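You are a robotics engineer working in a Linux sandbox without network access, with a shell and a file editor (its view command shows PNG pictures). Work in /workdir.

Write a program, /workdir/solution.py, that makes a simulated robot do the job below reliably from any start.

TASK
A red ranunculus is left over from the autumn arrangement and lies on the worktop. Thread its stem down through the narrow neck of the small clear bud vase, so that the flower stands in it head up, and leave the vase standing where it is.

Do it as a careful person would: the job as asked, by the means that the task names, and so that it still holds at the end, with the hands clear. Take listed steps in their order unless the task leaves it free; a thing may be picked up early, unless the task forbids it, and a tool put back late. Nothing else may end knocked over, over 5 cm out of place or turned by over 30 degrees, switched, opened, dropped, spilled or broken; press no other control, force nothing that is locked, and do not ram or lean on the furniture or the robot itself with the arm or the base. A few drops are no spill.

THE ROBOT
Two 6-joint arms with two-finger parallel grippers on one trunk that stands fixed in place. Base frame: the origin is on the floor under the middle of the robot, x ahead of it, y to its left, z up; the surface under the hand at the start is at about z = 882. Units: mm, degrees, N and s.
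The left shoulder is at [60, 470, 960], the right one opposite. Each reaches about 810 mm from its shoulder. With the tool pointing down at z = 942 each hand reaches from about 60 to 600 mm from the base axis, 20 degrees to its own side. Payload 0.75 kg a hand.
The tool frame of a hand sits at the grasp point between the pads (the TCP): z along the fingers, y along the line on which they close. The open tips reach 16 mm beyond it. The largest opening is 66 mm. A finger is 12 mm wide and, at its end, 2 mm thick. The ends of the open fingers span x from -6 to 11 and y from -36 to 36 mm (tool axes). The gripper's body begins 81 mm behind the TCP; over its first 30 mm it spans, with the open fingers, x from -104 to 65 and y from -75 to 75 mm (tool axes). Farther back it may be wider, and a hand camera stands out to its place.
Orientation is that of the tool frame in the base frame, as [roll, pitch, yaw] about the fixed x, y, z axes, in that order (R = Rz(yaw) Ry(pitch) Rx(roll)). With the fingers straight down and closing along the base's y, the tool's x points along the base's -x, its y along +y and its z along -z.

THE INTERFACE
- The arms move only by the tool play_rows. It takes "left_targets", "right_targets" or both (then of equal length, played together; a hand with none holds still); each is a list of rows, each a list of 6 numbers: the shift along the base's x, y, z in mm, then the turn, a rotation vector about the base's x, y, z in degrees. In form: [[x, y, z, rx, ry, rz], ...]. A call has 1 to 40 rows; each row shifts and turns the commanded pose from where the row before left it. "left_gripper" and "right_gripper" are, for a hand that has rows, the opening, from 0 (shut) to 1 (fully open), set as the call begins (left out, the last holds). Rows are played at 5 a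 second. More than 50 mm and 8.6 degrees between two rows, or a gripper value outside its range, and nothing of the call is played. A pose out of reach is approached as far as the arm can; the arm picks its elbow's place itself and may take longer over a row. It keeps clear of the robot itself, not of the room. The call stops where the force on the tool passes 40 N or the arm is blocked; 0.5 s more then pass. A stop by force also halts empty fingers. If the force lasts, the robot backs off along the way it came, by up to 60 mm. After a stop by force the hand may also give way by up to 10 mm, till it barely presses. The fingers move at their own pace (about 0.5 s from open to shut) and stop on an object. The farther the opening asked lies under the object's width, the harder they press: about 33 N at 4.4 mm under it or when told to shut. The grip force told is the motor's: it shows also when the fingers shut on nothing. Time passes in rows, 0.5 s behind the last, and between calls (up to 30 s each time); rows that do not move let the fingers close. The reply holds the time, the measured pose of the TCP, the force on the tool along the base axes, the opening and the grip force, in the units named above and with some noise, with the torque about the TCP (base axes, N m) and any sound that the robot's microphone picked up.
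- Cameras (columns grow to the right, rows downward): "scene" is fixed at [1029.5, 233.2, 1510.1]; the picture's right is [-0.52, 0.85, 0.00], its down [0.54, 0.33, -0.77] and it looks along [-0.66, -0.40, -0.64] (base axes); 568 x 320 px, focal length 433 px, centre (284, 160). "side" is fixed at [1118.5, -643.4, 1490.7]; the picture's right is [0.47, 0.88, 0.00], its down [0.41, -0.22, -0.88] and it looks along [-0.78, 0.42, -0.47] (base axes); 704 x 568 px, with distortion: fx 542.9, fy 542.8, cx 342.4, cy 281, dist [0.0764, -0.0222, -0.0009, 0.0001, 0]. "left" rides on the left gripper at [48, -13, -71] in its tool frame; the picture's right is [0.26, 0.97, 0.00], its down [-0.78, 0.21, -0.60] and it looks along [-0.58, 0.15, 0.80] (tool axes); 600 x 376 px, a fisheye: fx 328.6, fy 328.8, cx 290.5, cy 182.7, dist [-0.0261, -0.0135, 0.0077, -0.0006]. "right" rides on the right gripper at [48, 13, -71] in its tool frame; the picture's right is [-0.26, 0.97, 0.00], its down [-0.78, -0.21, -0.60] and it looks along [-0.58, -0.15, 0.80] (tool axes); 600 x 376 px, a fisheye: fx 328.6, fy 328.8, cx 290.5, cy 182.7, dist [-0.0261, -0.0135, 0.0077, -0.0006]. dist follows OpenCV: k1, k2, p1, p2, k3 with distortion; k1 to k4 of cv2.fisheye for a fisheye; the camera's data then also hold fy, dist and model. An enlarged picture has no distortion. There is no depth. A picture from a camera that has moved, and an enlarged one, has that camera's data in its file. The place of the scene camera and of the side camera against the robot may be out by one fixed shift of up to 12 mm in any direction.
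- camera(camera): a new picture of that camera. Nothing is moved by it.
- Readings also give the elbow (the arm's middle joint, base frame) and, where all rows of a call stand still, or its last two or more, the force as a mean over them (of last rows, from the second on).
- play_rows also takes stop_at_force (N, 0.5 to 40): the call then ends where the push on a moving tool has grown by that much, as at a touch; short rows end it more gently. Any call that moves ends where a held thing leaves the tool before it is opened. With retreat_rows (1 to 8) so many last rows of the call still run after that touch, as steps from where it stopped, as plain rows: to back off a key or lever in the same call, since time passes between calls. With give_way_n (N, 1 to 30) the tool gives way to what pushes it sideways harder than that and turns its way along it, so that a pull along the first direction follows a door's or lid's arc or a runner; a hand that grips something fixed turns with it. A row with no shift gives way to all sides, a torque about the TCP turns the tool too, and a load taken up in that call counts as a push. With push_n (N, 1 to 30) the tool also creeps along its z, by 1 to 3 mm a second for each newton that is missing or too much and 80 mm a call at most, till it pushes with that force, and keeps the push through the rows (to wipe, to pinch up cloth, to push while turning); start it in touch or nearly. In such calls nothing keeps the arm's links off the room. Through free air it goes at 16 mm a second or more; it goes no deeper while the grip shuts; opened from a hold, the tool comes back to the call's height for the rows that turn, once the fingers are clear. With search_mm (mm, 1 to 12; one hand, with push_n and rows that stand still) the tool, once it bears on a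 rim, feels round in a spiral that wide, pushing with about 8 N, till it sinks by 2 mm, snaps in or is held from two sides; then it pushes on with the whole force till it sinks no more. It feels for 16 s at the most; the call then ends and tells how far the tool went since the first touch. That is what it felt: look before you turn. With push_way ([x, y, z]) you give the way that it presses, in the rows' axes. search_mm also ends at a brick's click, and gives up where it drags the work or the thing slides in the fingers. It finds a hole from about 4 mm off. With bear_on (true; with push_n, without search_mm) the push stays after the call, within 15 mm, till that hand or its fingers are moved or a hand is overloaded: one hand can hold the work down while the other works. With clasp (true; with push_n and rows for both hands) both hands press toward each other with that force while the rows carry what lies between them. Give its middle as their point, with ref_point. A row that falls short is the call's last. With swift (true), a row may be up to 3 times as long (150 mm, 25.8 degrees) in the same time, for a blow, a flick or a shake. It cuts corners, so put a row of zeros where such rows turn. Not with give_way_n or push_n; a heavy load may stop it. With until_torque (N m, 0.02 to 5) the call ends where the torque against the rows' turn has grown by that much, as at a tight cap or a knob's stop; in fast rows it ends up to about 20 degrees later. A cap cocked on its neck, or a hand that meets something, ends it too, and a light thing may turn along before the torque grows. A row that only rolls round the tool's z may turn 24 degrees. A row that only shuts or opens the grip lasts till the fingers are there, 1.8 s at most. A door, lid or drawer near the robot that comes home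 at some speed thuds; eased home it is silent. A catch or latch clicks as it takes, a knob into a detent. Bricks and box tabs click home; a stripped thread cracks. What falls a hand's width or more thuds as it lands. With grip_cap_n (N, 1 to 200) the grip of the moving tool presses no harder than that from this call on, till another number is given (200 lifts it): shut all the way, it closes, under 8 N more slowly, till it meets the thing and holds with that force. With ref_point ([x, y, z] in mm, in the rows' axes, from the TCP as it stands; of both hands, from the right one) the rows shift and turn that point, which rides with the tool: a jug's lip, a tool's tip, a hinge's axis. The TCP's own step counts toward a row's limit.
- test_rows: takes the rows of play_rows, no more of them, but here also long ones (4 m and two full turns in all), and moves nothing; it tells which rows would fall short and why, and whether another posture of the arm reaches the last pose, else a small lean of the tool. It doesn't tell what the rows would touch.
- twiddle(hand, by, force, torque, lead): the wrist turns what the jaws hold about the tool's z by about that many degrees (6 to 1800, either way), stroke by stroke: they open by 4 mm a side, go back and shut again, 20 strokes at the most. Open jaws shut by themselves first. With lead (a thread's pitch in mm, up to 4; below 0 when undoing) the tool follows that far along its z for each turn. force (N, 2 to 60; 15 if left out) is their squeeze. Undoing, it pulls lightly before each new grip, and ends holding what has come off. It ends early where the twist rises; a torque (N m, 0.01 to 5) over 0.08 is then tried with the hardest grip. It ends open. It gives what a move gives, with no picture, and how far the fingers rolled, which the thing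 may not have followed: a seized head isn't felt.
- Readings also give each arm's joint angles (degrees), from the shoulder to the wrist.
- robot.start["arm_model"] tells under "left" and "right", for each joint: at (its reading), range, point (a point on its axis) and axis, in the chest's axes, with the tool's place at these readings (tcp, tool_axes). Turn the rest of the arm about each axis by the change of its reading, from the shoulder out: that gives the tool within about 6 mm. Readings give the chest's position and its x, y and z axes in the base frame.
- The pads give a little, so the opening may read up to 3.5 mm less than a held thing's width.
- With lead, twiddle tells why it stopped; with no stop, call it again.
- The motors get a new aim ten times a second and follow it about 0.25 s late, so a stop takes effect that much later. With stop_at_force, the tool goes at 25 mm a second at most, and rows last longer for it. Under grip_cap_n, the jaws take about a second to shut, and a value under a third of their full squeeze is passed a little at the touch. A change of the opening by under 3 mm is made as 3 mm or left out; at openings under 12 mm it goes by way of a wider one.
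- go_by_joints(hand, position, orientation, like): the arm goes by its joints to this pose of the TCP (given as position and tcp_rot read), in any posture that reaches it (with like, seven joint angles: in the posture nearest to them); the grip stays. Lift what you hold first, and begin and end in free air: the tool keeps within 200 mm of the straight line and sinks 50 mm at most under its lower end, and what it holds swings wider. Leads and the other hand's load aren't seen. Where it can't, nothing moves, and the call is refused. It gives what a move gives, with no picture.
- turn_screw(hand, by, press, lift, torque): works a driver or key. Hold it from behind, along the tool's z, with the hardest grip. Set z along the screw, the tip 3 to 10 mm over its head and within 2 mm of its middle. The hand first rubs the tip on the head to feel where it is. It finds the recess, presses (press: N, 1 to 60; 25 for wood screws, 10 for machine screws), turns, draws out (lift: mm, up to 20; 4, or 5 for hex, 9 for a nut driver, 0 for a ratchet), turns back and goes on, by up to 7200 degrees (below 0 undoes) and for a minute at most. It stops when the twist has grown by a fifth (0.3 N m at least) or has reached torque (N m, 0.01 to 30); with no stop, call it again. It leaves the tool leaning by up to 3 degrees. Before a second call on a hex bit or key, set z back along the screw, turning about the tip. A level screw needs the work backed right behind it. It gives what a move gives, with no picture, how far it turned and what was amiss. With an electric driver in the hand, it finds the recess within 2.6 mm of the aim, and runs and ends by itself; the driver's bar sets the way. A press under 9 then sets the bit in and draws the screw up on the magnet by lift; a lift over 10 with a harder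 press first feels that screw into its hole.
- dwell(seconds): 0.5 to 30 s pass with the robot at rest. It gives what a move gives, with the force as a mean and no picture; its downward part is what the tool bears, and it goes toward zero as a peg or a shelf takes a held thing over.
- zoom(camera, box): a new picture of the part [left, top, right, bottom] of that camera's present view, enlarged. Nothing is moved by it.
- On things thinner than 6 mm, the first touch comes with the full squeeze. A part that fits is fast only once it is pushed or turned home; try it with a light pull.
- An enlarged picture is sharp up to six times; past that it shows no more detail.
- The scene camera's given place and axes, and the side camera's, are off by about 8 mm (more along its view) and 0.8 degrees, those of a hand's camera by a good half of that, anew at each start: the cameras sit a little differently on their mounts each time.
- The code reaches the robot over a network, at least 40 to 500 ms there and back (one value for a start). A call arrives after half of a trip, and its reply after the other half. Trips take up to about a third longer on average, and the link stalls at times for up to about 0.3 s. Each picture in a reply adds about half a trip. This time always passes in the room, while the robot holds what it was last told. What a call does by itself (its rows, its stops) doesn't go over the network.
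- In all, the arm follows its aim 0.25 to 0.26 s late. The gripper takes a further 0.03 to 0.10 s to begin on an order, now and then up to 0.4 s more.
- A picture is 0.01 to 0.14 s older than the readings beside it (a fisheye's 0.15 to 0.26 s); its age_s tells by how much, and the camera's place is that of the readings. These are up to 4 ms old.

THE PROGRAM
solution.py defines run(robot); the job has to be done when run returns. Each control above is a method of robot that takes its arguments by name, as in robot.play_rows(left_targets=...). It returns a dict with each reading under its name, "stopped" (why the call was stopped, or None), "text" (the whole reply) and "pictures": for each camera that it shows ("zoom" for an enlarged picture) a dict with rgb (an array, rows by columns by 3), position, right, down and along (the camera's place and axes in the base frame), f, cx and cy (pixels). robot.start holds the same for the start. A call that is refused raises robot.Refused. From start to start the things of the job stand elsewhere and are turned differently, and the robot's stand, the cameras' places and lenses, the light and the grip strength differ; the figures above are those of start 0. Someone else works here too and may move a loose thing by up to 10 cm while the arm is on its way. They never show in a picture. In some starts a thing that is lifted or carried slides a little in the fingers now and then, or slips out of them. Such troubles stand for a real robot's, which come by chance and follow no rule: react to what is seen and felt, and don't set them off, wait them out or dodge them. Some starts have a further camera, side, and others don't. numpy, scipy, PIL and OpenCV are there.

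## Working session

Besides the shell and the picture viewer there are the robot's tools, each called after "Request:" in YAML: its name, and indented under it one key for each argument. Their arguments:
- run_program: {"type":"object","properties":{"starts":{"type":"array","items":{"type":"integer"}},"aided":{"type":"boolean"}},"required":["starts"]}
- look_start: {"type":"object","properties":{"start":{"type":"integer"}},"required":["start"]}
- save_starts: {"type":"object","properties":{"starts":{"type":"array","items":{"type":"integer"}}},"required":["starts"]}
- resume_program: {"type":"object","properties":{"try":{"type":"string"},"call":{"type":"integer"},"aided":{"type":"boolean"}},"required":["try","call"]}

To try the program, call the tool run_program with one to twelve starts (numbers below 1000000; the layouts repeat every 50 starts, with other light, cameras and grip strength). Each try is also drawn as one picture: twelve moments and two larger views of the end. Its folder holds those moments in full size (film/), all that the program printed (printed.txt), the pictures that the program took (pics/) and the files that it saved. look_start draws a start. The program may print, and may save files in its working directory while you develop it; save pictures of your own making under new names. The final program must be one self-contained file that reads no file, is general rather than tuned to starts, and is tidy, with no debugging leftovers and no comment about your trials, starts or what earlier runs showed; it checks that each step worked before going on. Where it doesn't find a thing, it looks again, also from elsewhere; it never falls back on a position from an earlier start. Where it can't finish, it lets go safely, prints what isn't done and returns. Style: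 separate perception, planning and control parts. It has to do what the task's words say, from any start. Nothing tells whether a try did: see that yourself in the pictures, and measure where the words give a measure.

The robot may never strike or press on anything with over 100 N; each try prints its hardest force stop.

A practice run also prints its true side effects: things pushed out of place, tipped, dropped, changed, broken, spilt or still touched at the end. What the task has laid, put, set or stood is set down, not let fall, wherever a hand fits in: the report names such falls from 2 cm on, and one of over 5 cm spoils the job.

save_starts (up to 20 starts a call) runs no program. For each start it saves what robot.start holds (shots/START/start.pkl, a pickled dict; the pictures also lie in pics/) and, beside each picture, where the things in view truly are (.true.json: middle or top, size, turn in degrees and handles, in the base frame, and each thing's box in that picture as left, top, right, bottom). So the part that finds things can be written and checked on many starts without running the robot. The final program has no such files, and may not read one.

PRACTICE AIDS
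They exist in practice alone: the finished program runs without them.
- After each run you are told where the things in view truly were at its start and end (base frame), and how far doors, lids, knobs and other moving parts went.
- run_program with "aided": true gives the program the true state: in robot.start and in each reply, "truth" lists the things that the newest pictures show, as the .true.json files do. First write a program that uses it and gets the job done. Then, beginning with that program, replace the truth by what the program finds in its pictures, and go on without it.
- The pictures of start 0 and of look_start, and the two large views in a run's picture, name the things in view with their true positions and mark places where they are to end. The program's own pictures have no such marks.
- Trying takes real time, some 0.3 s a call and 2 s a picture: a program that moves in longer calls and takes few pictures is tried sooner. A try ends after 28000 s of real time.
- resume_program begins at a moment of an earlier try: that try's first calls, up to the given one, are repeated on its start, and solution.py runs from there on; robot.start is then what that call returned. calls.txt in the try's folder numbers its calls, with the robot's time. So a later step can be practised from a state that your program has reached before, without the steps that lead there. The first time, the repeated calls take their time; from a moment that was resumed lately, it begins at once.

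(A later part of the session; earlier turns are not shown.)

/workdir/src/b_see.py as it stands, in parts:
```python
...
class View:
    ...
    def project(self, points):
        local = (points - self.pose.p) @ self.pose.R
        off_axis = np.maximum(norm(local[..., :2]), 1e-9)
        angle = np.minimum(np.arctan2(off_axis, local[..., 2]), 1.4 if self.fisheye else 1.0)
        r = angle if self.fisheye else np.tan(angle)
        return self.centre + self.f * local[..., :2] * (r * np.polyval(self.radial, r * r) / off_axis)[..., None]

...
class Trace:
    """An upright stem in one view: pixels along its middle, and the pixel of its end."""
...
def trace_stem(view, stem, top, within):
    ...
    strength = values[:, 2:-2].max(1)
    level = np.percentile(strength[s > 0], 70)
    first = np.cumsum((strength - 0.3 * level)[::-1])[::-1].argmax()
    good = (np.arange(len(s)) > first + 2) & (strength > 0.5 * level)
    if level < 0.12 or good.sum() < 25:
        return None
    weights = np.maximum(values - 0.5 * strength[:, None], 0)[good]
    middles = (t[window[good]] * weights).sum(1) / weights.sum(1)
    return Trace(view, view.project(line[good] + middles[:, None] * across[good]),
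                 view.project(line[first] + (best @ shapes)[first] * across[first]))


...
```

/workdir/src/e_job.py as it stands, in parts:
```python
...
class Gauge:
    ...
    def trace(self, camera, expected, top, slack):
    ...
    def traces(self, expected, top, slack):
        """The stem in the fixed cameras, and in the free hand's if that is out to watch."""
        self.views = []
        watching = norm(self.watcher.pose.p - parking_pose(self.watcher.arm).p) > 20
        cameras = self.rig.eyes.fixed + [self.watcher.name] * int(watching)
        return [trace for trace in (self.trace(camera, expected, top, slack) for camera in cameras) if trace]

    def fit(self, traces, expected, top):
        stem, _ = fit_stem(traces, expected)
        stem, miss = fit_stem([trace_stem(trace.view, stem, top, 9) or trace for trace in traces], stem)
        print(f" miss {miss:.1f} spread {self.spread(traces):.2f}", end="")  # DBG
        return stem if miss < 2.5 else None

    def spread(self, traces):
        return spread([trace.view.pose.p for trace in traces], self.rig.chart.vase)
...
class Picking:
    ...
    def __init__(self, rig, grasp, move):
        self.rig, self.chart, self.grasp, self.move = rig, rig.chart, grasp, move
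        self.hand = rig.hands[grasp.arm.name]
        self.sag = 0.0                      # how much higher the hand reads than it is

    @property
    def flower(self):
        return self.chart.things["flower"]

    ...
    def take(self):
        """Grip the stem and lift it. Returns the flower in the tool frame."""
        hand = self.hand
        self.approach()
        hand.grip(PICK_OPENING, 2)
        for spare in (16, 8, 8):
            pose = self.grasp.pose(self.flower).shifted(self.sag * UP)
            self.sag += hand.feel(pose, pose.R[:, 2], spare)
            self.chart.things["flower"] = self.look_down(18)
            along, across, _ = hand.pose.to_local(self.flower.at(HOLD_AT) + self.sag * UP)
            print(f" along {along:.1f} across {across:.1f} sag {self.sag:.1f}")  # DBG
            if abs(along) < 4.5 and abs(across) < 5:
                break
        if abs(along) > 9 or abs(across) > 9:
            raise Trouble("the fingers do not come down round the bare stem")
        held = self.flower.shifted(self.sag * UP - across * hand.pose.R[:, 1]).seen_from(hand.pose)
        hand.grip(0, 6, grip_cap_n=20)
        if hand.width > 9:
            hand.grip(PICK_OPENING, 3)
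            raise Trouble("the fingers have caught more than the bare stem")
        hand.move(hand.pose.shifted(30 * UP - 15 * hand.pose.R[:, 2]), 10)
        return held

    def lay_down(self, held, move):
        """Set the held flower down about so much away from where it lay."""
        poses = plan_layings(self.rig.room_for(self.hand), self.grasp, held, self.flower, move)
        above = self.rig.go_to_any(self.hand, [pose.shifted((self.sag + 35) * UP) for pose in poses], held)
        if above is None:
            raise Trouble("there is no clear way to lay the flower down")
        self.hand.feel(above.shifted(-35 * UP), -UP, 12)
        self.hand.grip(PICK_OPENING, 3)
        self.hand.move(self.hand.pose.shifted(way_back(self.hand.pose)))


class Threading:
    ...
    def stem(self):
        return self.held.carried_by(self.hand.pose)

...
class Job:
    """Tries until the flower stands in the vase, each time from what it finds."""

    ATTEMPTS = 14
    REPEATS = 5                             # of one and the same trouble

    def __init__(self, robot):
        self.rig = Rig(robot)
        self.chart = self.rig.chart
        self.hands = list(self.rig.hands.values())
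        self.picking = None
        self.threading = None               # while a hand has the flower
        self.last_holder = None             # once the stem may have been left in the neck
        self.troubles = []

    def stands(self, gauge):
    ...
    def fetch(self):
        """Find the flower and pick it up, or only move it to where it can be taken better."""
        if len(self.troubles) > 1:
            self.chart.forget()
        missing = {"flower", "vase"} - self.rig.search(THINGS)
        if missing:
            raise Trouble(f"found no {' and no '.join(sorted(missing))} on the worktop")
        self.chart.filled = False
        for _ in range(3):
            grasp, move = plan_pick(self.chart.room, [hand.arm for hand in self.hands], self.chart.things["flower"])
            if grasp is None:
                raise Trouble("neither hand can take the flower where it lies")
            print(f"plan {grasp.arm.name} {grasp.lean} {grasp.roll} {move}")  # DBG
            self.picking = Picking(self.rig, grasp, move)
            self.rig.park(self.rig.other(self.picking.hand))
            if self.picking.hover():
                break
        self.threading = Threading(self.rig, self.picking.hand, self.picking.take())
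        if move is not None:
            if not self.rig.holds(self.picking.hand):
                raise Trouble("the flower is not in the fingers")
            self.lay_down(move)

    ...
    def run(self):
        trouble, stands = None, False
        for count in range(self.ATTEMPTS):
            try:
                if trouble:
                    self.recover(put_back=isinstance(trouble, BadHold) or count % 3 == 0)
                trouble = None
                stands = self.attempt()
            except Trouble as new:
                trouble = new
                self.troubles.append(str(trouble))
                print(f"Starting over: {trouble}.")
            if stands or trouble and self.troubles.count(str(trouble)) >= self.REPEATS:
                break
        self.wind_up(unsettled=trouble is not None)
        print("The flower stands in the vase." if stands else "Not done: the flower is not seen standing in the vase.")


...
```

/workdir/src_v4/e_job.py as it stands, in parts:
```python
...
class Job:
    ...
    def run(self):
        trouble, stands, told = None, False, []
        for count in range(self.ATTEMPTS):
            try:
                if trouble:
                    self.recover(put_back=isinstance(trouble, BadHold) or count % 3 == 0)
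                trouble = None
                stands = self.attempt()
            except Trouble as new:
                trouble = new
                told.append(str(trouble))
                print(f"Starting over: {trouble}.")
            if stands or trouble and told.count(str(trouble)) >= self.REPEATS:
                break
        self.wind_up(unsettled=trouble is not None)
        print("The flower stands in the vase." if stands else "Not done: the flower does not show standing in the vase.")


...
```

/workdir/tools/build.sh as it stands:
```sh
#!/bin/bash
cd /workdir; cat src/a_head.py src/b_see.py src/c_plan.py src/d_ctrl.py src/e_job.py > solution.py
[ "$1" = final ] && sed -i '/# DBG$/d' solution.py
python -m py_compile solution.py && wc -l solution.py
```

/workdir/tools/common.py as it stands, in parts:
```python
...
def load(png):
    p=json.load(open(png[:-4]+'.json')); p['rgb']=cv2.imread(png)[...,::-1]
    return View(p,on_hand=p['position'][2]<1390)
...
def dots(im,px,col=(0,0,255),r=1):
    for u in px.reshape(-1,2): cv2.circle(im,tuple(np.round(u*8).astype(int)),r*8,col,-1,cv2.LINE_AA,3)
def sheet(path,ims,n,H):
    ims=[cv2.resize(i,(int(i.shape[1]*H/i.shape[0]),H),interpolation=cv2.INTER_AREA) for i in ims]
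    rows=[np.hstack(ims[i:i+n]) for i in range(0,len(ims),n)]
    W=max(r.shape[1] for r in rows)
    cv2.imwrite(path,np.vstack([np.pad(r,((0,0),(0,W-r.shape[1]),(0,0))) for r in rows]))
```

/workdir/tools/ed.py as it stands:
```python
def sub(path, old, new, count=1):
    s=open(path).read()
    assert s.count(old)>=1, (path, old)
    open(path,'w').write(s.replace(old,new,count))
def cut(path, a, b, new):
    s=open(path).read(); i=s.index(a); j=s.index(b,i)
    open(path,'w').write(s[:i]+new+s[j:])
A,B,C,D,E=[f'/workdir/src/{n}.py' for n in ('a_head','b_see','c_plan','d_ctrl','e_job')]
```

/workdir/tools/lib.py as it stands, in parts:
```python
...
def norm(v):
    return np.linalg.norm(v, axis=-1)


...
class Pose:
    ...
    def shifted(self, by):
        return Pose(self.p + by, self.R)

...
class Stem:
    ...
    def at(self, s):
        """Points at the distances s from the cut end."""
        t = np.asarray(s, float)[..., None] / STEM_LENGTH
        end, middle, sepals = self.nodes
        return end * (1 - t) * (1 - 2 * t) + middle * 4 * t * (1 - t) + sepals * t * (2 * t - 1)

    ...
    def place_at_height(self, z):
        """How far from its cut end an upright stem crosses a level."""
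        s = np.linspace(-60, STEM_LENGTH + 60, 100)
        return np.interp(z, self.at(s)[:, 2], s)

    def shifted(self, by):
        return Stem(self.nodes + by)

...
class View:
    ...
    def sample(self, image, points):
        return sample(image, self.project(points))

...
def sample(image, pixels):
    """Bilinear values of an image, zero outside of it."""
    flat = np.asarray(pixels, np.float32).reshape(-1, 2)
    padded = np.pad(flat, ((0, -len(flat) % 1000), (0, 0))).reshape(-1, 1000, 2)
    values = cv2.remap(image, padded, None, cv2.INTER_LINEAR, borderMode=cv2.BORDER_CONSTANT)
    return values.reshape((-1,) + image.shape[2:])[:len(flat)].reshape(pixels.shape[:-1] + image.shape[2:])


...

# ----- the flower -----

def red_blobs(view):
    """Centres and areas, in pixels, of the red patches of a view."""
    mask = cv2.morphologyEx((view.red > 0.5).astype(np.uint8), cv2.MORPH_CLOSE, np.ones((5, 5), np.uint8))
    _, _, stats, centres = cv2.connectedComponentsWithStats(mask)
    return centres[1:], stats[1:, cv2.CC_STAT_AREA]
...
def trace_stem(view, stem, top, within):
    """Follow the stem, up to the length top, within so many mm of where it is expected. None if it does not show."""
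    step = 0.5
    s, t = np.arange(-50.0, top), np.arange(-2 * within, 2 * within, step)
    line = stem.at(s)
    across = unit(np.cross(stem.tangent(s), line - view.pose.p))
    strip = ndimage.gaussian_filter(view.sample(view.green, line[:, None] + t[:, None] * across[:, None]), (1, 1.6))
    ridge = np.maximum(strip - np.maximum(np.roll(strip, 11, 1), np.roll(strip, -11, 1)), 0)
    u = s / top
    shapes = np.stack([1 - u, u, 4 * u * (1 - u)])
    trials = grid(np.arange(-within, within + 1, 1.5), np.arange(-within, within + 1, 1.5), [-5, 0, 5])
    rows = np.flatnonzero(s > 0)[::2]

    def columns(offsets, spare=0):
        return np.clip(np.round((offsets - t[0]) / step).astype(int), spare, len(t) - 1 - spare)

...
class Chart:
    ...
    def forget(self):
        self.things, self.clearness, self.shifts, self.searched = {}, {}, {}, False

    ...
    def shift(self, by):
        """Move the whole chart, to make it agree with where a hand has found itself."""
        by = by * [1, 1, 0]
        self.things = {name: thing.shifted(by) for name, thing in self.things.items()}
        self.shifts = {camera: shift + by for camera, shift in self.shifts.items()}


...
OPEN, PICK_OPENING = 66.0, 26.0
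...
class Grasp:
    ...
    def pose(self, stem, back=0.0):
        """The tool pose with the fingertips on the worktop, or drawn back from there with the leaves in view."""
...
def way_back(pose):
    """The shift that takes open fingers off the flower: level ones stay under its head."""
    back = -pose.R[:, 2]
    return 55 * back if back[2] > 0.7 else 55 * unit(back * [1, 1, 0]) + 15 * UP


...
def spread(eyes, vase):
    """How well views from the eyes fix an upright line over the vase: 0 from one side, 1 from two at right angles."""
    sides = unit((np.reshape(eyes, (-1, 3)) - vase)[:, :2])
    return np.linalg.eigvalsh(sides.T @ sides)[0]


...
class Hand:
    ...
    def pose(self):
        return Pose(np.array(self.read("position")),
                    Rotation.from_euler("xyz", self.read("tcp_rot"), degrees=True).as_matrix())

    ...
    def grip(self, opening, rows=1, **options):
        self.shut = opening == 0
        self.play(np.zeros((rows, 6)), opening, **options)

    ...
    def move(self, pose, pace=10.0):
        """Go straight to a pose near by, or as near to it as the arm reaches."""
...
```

View /workdir/view/a.png

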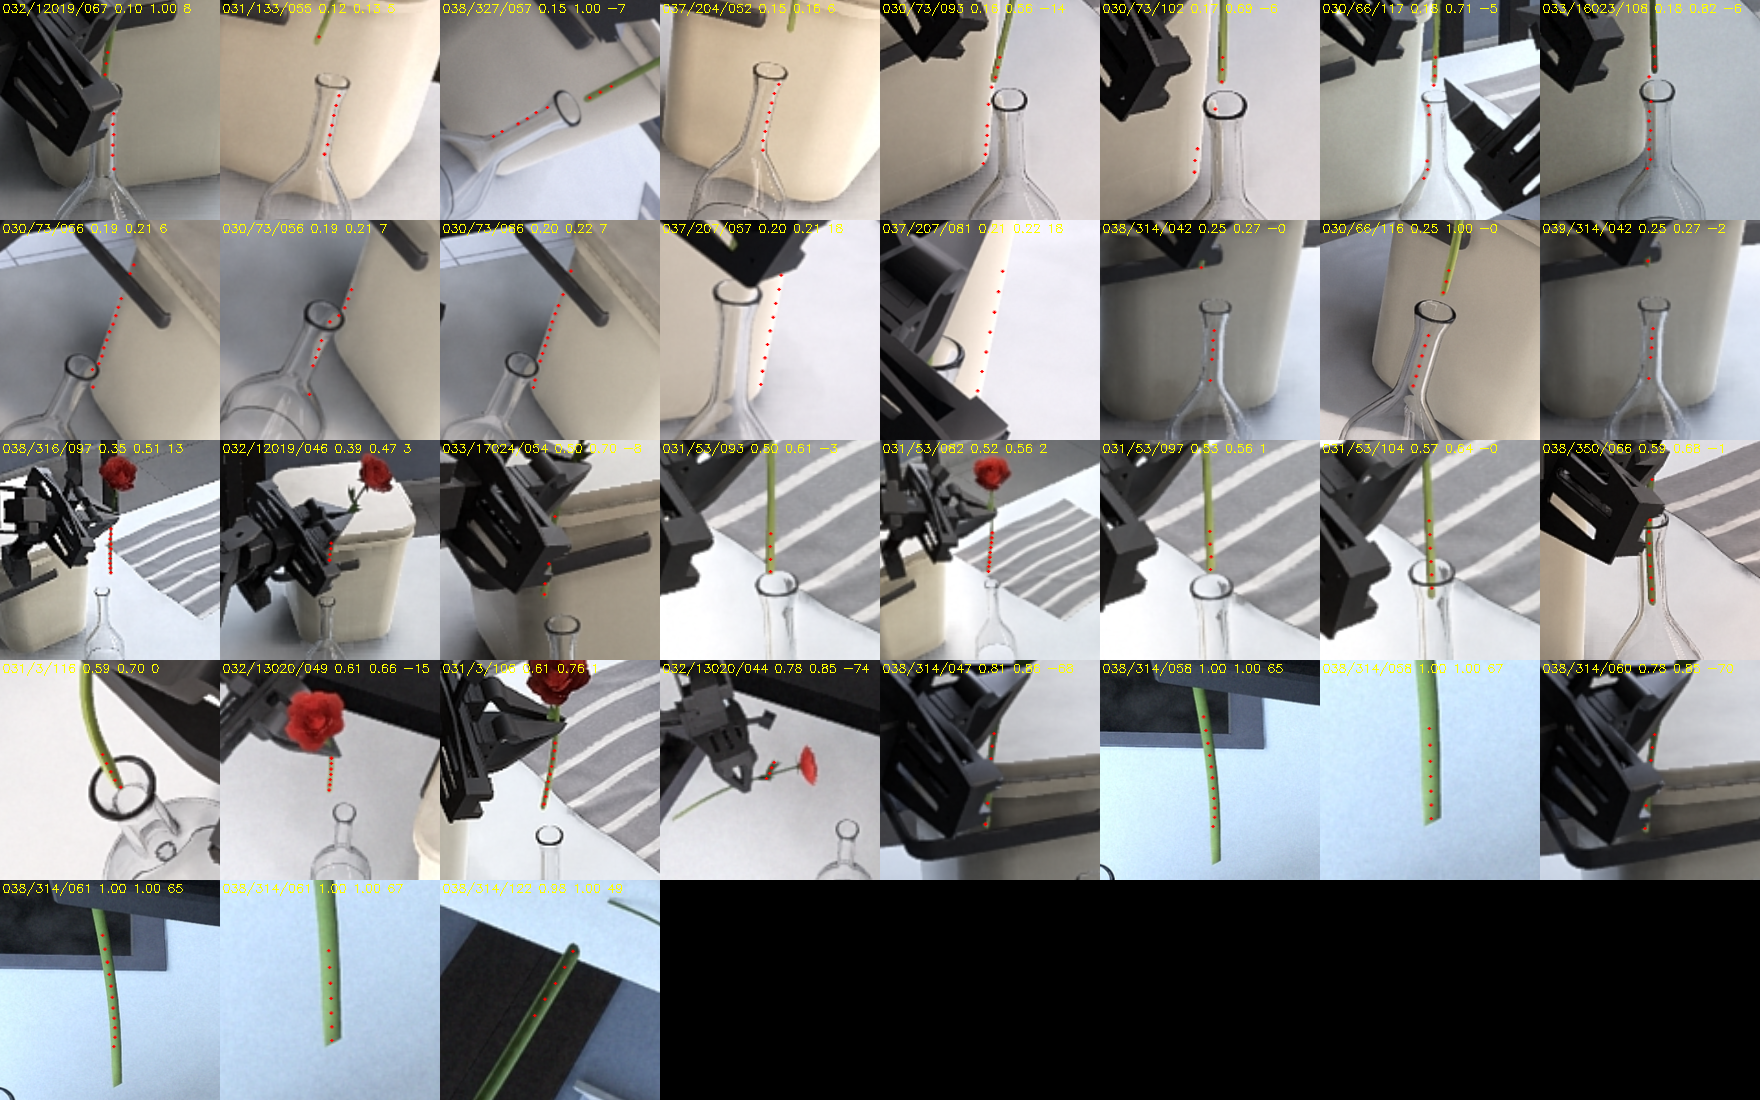

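```bash
cd /workdir; cp view/traces.pkl view/traces_old.pkl; cat > /tmp/e3.py <<'EOF'
import sys; sys.path.insert(0,'tools')
from ed import *
sub(B,'''    strip = ndimage.gaussian_filter(view.sample(view.green, line[:, None] + t[:, None] * across[:, None]), (1, 1.6))
''','''    strip = view.sample(view.green, line[:, None] + t[:, None] * across[:, None])
    strip = ndimage.gaussian_filter(np.maximum(strip - TINGE, 0) / (1 - TINGE), (1, 1.6))
''')
sub(B,'''# ----- the flower -----

''','''# ----- the flower -----

TINGE = 0.25                        # of green, that cream plastic and glass may have too


''')
sub(E,'''        print(f" miss {miss:.1f} spread {self.spread(traces):.2f}", end="")  # DBG
        return stem if miss < 2.5 else None
''','''        print(f" miss {miss:.1f} spread {self.spread(traces):.2f}", end="")  # DBG
        surprise = norm(stem.at(stem.place_at_height(expected.at(top)[2])) - expected.at(top))
        return stem if miss < 2.5 and (surprise < 40 or all(trace.view.on_hand for trace in traces)) else None
''')
sub(E,'''    def fit(self, traces, expected, top):
''','''    def fit(self, traces, expected, top):
        """The stem through the traces, or None. A great surprise is believed only from close by."""
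''')
sub(E,'''        self.sag = 0.0                      # how much higher the hand reads than it is
''','''        self.sag = 0.0                      # how much higher the hand reads than it is
        self.taken_from = None
''')
sub(E,'''        held = self.flower.shifted(''','''        self.taken_from = self.flower.p
        held = self.flower.shifted(''')
sub(E,'''        """Set the held flower down about so much away from where it lay."""
        poses''','''        """Set the held flower down about so much away from where it lay, by the chart as it was then."""
        drift = self.flower.p - self.taken_from
        self.chart.shift(-drift)
        poses''')
sub(E,'''        self.hand.grip(PICK_OPENING, 3)
        self.hand.move(self.hand.pose.shifted(way_back(self.hand.pose)))
''','''        self.hand.grip(PICK_OPENING, 3)
        self.hand.move(self.hand.pose.shifted(way_back(self.hand.pose)))
        self.chart.shift(drift)
''')
sub(E,'''        self.troubles = []
''','''        self.chart_doubted = False
''')
sub(E,'''        if len(self.troubles) > 1:
            self.chart.forget()
''','''        if self.chart_doubted:
            self.chart.forget()
            self.chart_doubted = False
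''')
sub(E,'''        trouble, stands = None, False
''','''        trouble, stands, told = None, False, []
''')
sub(E,'''                self.troubles.append(str(trouble))
''','''                told.append(str(trouble))
                self.chart_doubted |= told.count(str(trouble)) == self.REPEATS // 2
''')
sub(E,'''self.troubles.count(str(trouble))''','''told.count(str(trouble))''')
sub(E,'''    ATTEMPTS = 14
    REPEATS = 5                             # of one and the same trouble
''','''    ATTEMPTS = 15
    REPEATS = 6                             # of one and the same trouble; halfway there, the chart is made anew
''')
EOF
python /tmp/e3.py; tools/build.sh; cd tools; OMP_NUM_THREADS=1 OPENBLAS_NUM_THREADS=1 timeout 560 python t18.py
python - <<'EOF'
import pickle,numpy as np
r=pickle.load(open('/workdir/view/traces.pkl','rb')); o=pickle.load(open('/workdir/view/traces_old.pkl','rb'))
a=np.array([x[1:6] for x in r])
for lo,hi in ((0,15),(15,30),(30,45),(45,200)):
    m=(abs(a[:,2])>=lo)&(abs(a[:,2])<hi); print(lo,hi,m.sum(),np.histogram(a[m,3],np.arange(0,1.11,.1))[0])
n={(x[0],x[1]):x for x in r}
lost=[(x[0][14:],x[1],x[2],round(x[4],2)) for x in o if (x[0],x[1]) not in n and x[4]>0.33]; print(len(lost),lost)
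d=np.array([n[x[0],x[1]][2]-x[2] for x in o if (x[0],x[1]) in n and x[4]>0.33]); print(np.percentile(d,[0,1,5,25,50,75,95,100]))
e=np.array([np.linalg.norm(n[x[0],x[1]][6][0]-x[6][0]) for x in o if (x[0],x[1]) in n and x[4]>0.33]); print(np.percentile(e,[50,75,95,99,100]))
EOF
```

```text
1943 solution.py
1187
0 15 1122 [  0   0   0   1   0   4  13  21  57 167 859]
15 30 19 [ 0  0  0  0  0  0  0  0  1  1 17]
30 45 0 [0 0 0 0 0 0 0 0 0 0 0]
45 200 8 [0 0 0 0 0 0 0 0 2 1 5]
20 [('030_start79/pics/060_zoom.png', 50, 25, 0.96), ('030_start80/pics/076_zoom.png', 50, 26, 0.77), ('031_start133/pics/082_zoom.png', 50, 25, 0.8), ('031_start3004/pics/067_zoom.png', 50, 46, 0.88), ('031_start53/pics/097_zoom.png', 50, 25, 0.53), ('032_start12019/pics/046_zoom.png', -20, 28, 0.39), ('032_start12019/pics/048_zoom.png', -20, 25, 0.86), ('032_start13020/pics/044_zoom.png', -20, 25, 0.78), ('032_start13020/pics/061_zoom.png', 50, 25, 1.0), ('033_start15022/pics/071_zoom.png', 50, 25, 0.91), ('033_start17024/pics/054_zoom.png', -20, 32, 0.5), ('033_start17024/pics/070_zoom.png', -20, 38, 0.81), ('033_start17024/pics/073_zoom.png', 50, 25, 0.7), ('037_start207/pics/068_zoom.png', 50, 25, 0.92), ('038_start314/pics/075_zoom.png', -20, 55, 0.34), ('038_start316/pics/114_zoom.png', 50, 25, 0.94), ('038_start316/pics/115_zoom.png', 50, 25, 0.9), ('038_start327/pics/052_zoom.png', 50, 25, 1.0), ('038_start327/pics/053_zoom.png', -20, 36, 0.81), ('039_start314/pics/042_zoom.png', -20, 28, 0.67)]
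[-33.   -22.55 -11.    -2.    -1.     0.     6.    38.  ]
[  1.15876523   3.08414343  20.37626448  49.05126392 203.48402164]
```

```bash
cd /workdir/tools; cat > t19.py <<'EOF'
from common import *
r=pickle.load(open('/workdir/view/traces.pkl','rb')); o=pickle.load(open('/workdir/view/traces_old.pkl','rb'))
n={(x[0],x[1]):x for x in r}
def tile(x,y):
    im=cv2.imread(x[0]); px=np.vstack([x[6][:30],y[6][:30]]); c=(x[6][0]+y[6][0])/2; h=max(np.ptp(px,axis=0).max()*0.9,40)
    M=np.array([[110/h,0,110-c[0]*110/h],[0,110/h,110-c[1]*110/h]]); t=cv2.warpAffine(im,M,(220,220))
    dots(t,(x[6][:1]@M[:,:2].T+M[:,2]),r=2); dots(t,(y[6][:1]@M[:,:2].T+M[:,2]),(255,0,0),r=2); cv2.putText(t,f"{x[0].split('start')[1].split('/')[0]}/{os.path.basename(x[0])[:3]} d{x[1]}",(2,12),0,0.4,(0,255,255),1); return t
sel=[(x,n[x[0],x[1]]) for x in o if (x[0],x[1]) in n and x[4]>0.33 and norm(n[x[0],x[1]][6][0]-x[6][0])>10]; print(len(sel))
sheet('/workdir/view/a.png',[tile(*x) for x in sel[::max(1,len(sel)//40)][:40]],8,220)
EOF
python t19.py
```

```text
134
```

View /workdir/view/a.png

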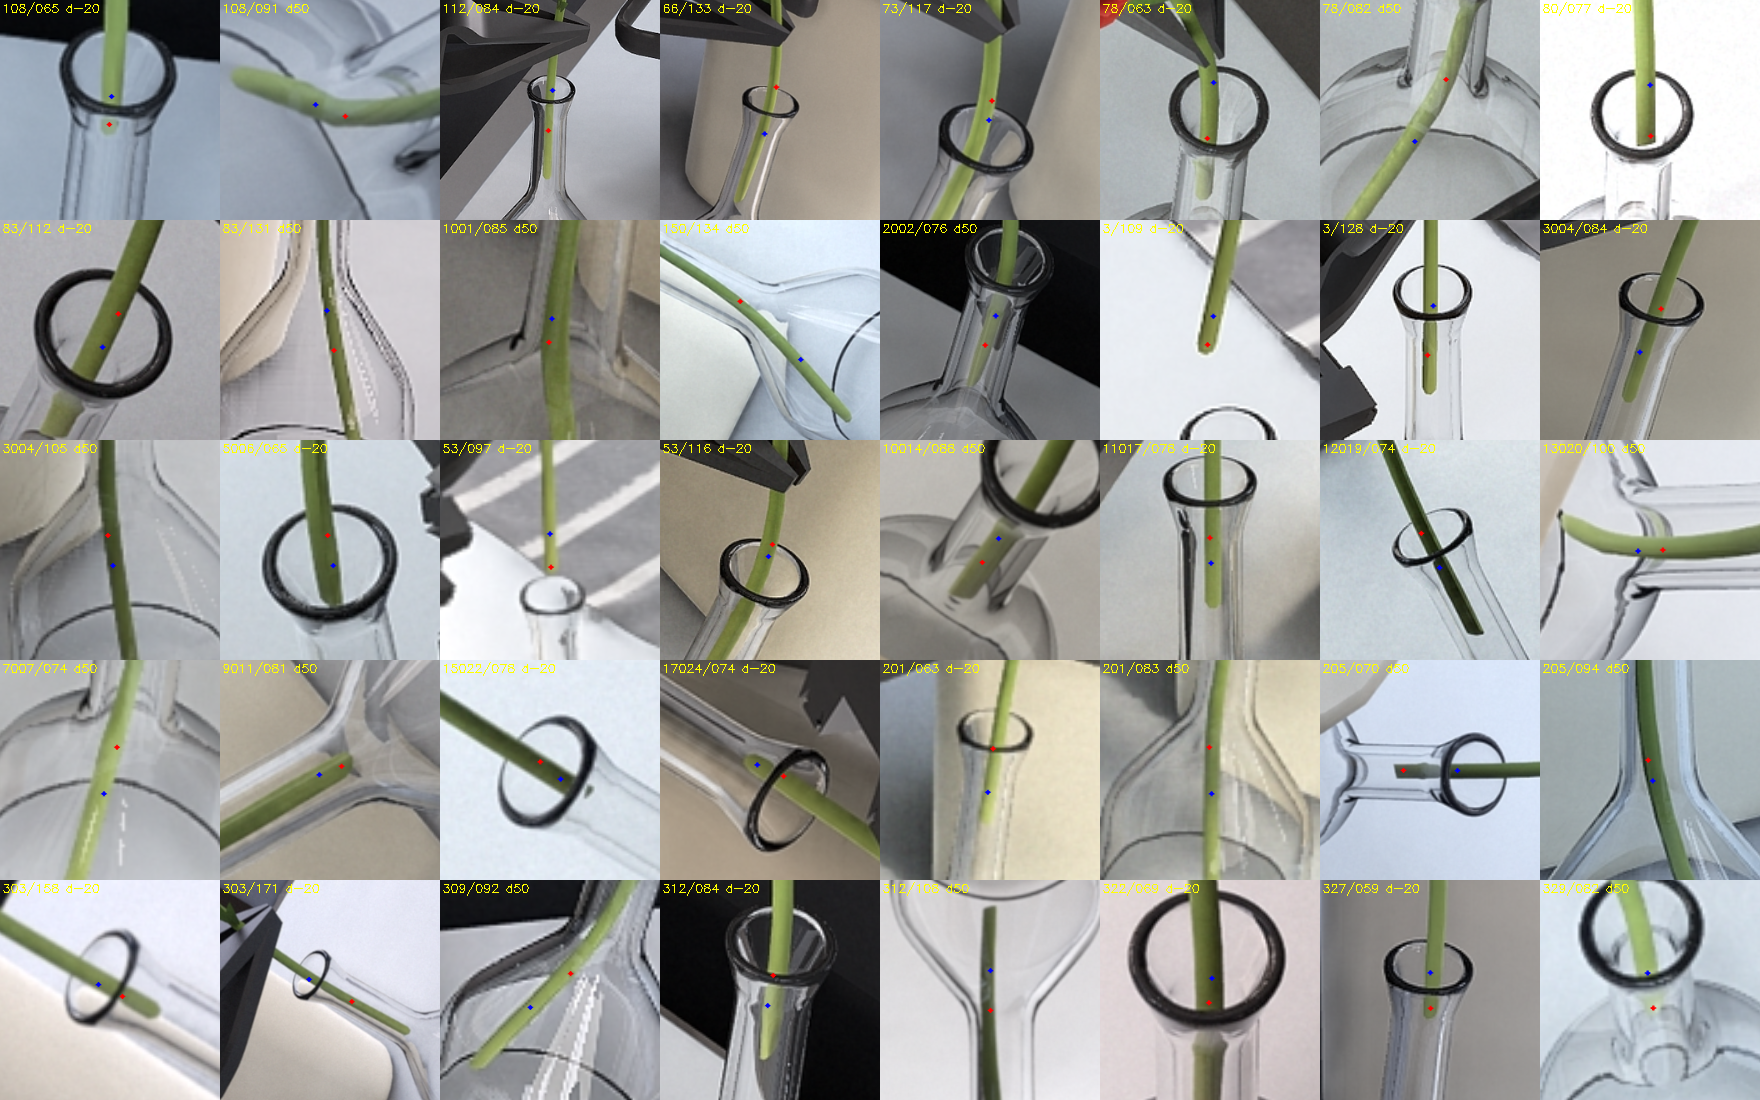

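```bash
cd /workdir; cat > /tmp/e4.py <<'EOF'
import sys; sys.path.insert(0,'tools')
from ed import *
sub(B,'''    strip = view.sample(view.green, line[:, None] + t[:, None] * across[:, None])
    strip = ndimage.gaussian_filter(np.maximum(strip - TINGE, 0) / (1 - TINGE), (1, 1.6))
''','''    strip = ndimage.gaussian_filter(view.sample(view.green, line[:, None] + t[:, None] * across[:, None]), (1, 1.6))
''')
sub(B,'''TINGE = 0.25                        # of green, that cream plastic and glass may have too''','''TINGE = 0.42                        # of green, that the edges of cream plastic and of glass may have too''')
sub(B,'''    return Trace(view, view.project(line[good] + middles[:, None] * across[good]),
                 view.project(line[first] + (best @ shapes)[first] * across[first]))
''','''    pixels = view.project(line[good] + middles[:, None] * across[good])
    if np.median(sample(view.green, pixels)) < TINGE:
        return None
    return Trace(view, pixels, view.project(line[first] + (best @ shapes)[first] * across[first]))
''')
EOF
python /tmp/e4.py; tools/build.sh; cd tools; python t17.py 2>&1 | head -12; cd ..; sed -n '/^def trace_stem/,/^def off_stem/p' src/b_see.py
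```

```text
1944 solution.py
[537.5 193.  880. ] 0.40142940222862855
{'side': array([22.28,  9.  ,  0.  ]), 'scene': array([-4.22, 67.5 ,  0.  ])} [508.81  81.8  880.  ]
[[ 506.7    87.98 1055.5 ]
 [ 517.34   76.8  1138.08]
 [ 546.19   45.47 1210.5 ]]
side 0.8399860787565236 0.9089848684322929
77
scene 0.5268671739583436 0.4940014085563513
[[ 0.25  7.46  0.12]
 [ 2.48  8.49  0.01]
 [ 4.58  9.38 -0.54]] 0.10385968190190908
[[-0.94  7.67 -1.04]
def trace_stem(view, stem, top, within):
    """Follow the stem, up to the length top, within so many mm of where it is expected. None if it does not show."""
    step = 0.5
    s, t = np.arange(-50.0, top), np.arange(-2 * within, 2 * within, step)
    line = stem.at(s)
    across = unit(np.cross(stem.tangent(s), line - view.pose.p))
    strip = ndimage.gaussian_filter(view.sample(view.green, line[:, None] + t[:, None] * across[:, None]), (1, 1.6))
    ridge = np.maximum(strip - np.maximum(np.roll(strip, 11, 1), np.roll(strip, -11, 1)), 0)
    u = s / top
    shapes = np.stack([1 - u, u, 4 * u * (1 - u)])
    trials = grid(np.arange(-within, within + 1, 1.5), np.arange(-within, within + 1, 1.5), [-5, 0, 5])
    rows = np.flatnonzero(s > 0)[::2]

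    def columns(offsets, spare=0):
        return np.clip(np.round((offsets - t[0]) / step).astype(int), spare, len(t) - 1 - spare)

    def along(paths):
        return np.minimum(ridge[rows, columns(paths @ shapes[:, rows])], 0.5).sum(-1)

    best, _ = climb(along, trials[along(trials).argmax()], [1, 1, 1.5], 2)
    window = columns(best @ shapes, 6)[:, None] + np.arange(-6, 7)
    values = np.take_along_axis(ridge, window, 1)
    strength = values[:, 2:-2].max(1)
    level = np.percentile(strength[s > 0], 70)
    first = np.cumsum((strength - 0.3 * level)[::-1])[::-1].argmax()
    good = (np.arange(len(s)) > first + 2) & (strength > 0.5 * level)
    if level < 0.12 or good.sum() < 25:
        return None
    weights = np.maximum(values - 0.5 * strength[:, None], 0)[good]
    middles = (t[window[good]] * weights).sum(1) / weights.sum(1)
    pixels = view.project(line[good] + middles[:, None] * across[good])
    if np.median(sample(view.green, pixels)) < TINGE:
        return None
    return Trace(view, pixels, view.project(line[first] + (best @ shapes)[first] * across[first]))


def off_stem(view, stem, pixels):
```

```bash
cd /workdir; sed -i 's/^TINGE = 0.42/TINGE = 0.38/' src/b_see.py; tools/build.sh; cat tools/brief.sh
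```

```text
1944 solution.py
#!/bin/bash
for d in "$@"; do echo "$(basename $d) al$(grep -o "along [-0-9.]*" $d/log.txt | tail -1 | cut -c6-) pads $(grep -o "pads [0-9]*" $d/log.txt | awk '{print $2}' | head -4| tr '\n' ' ') hold $(grep -o "hold [0-9]*" $d/log.txt | awk '{print $2}' | head -7| tr '\n' ' ') off $(grep -o "off [0-9.]* hold" $d/log.txt | awk '{print $2}' | head -8| tr '\n' ' ') $(grep -o "strays.*" $d/log.txt | tr -s ' ' | tr '\n' ' ') $(grep -o "final end.*" $d/log.txt | tr -s ' '| tail -1)"; done
```

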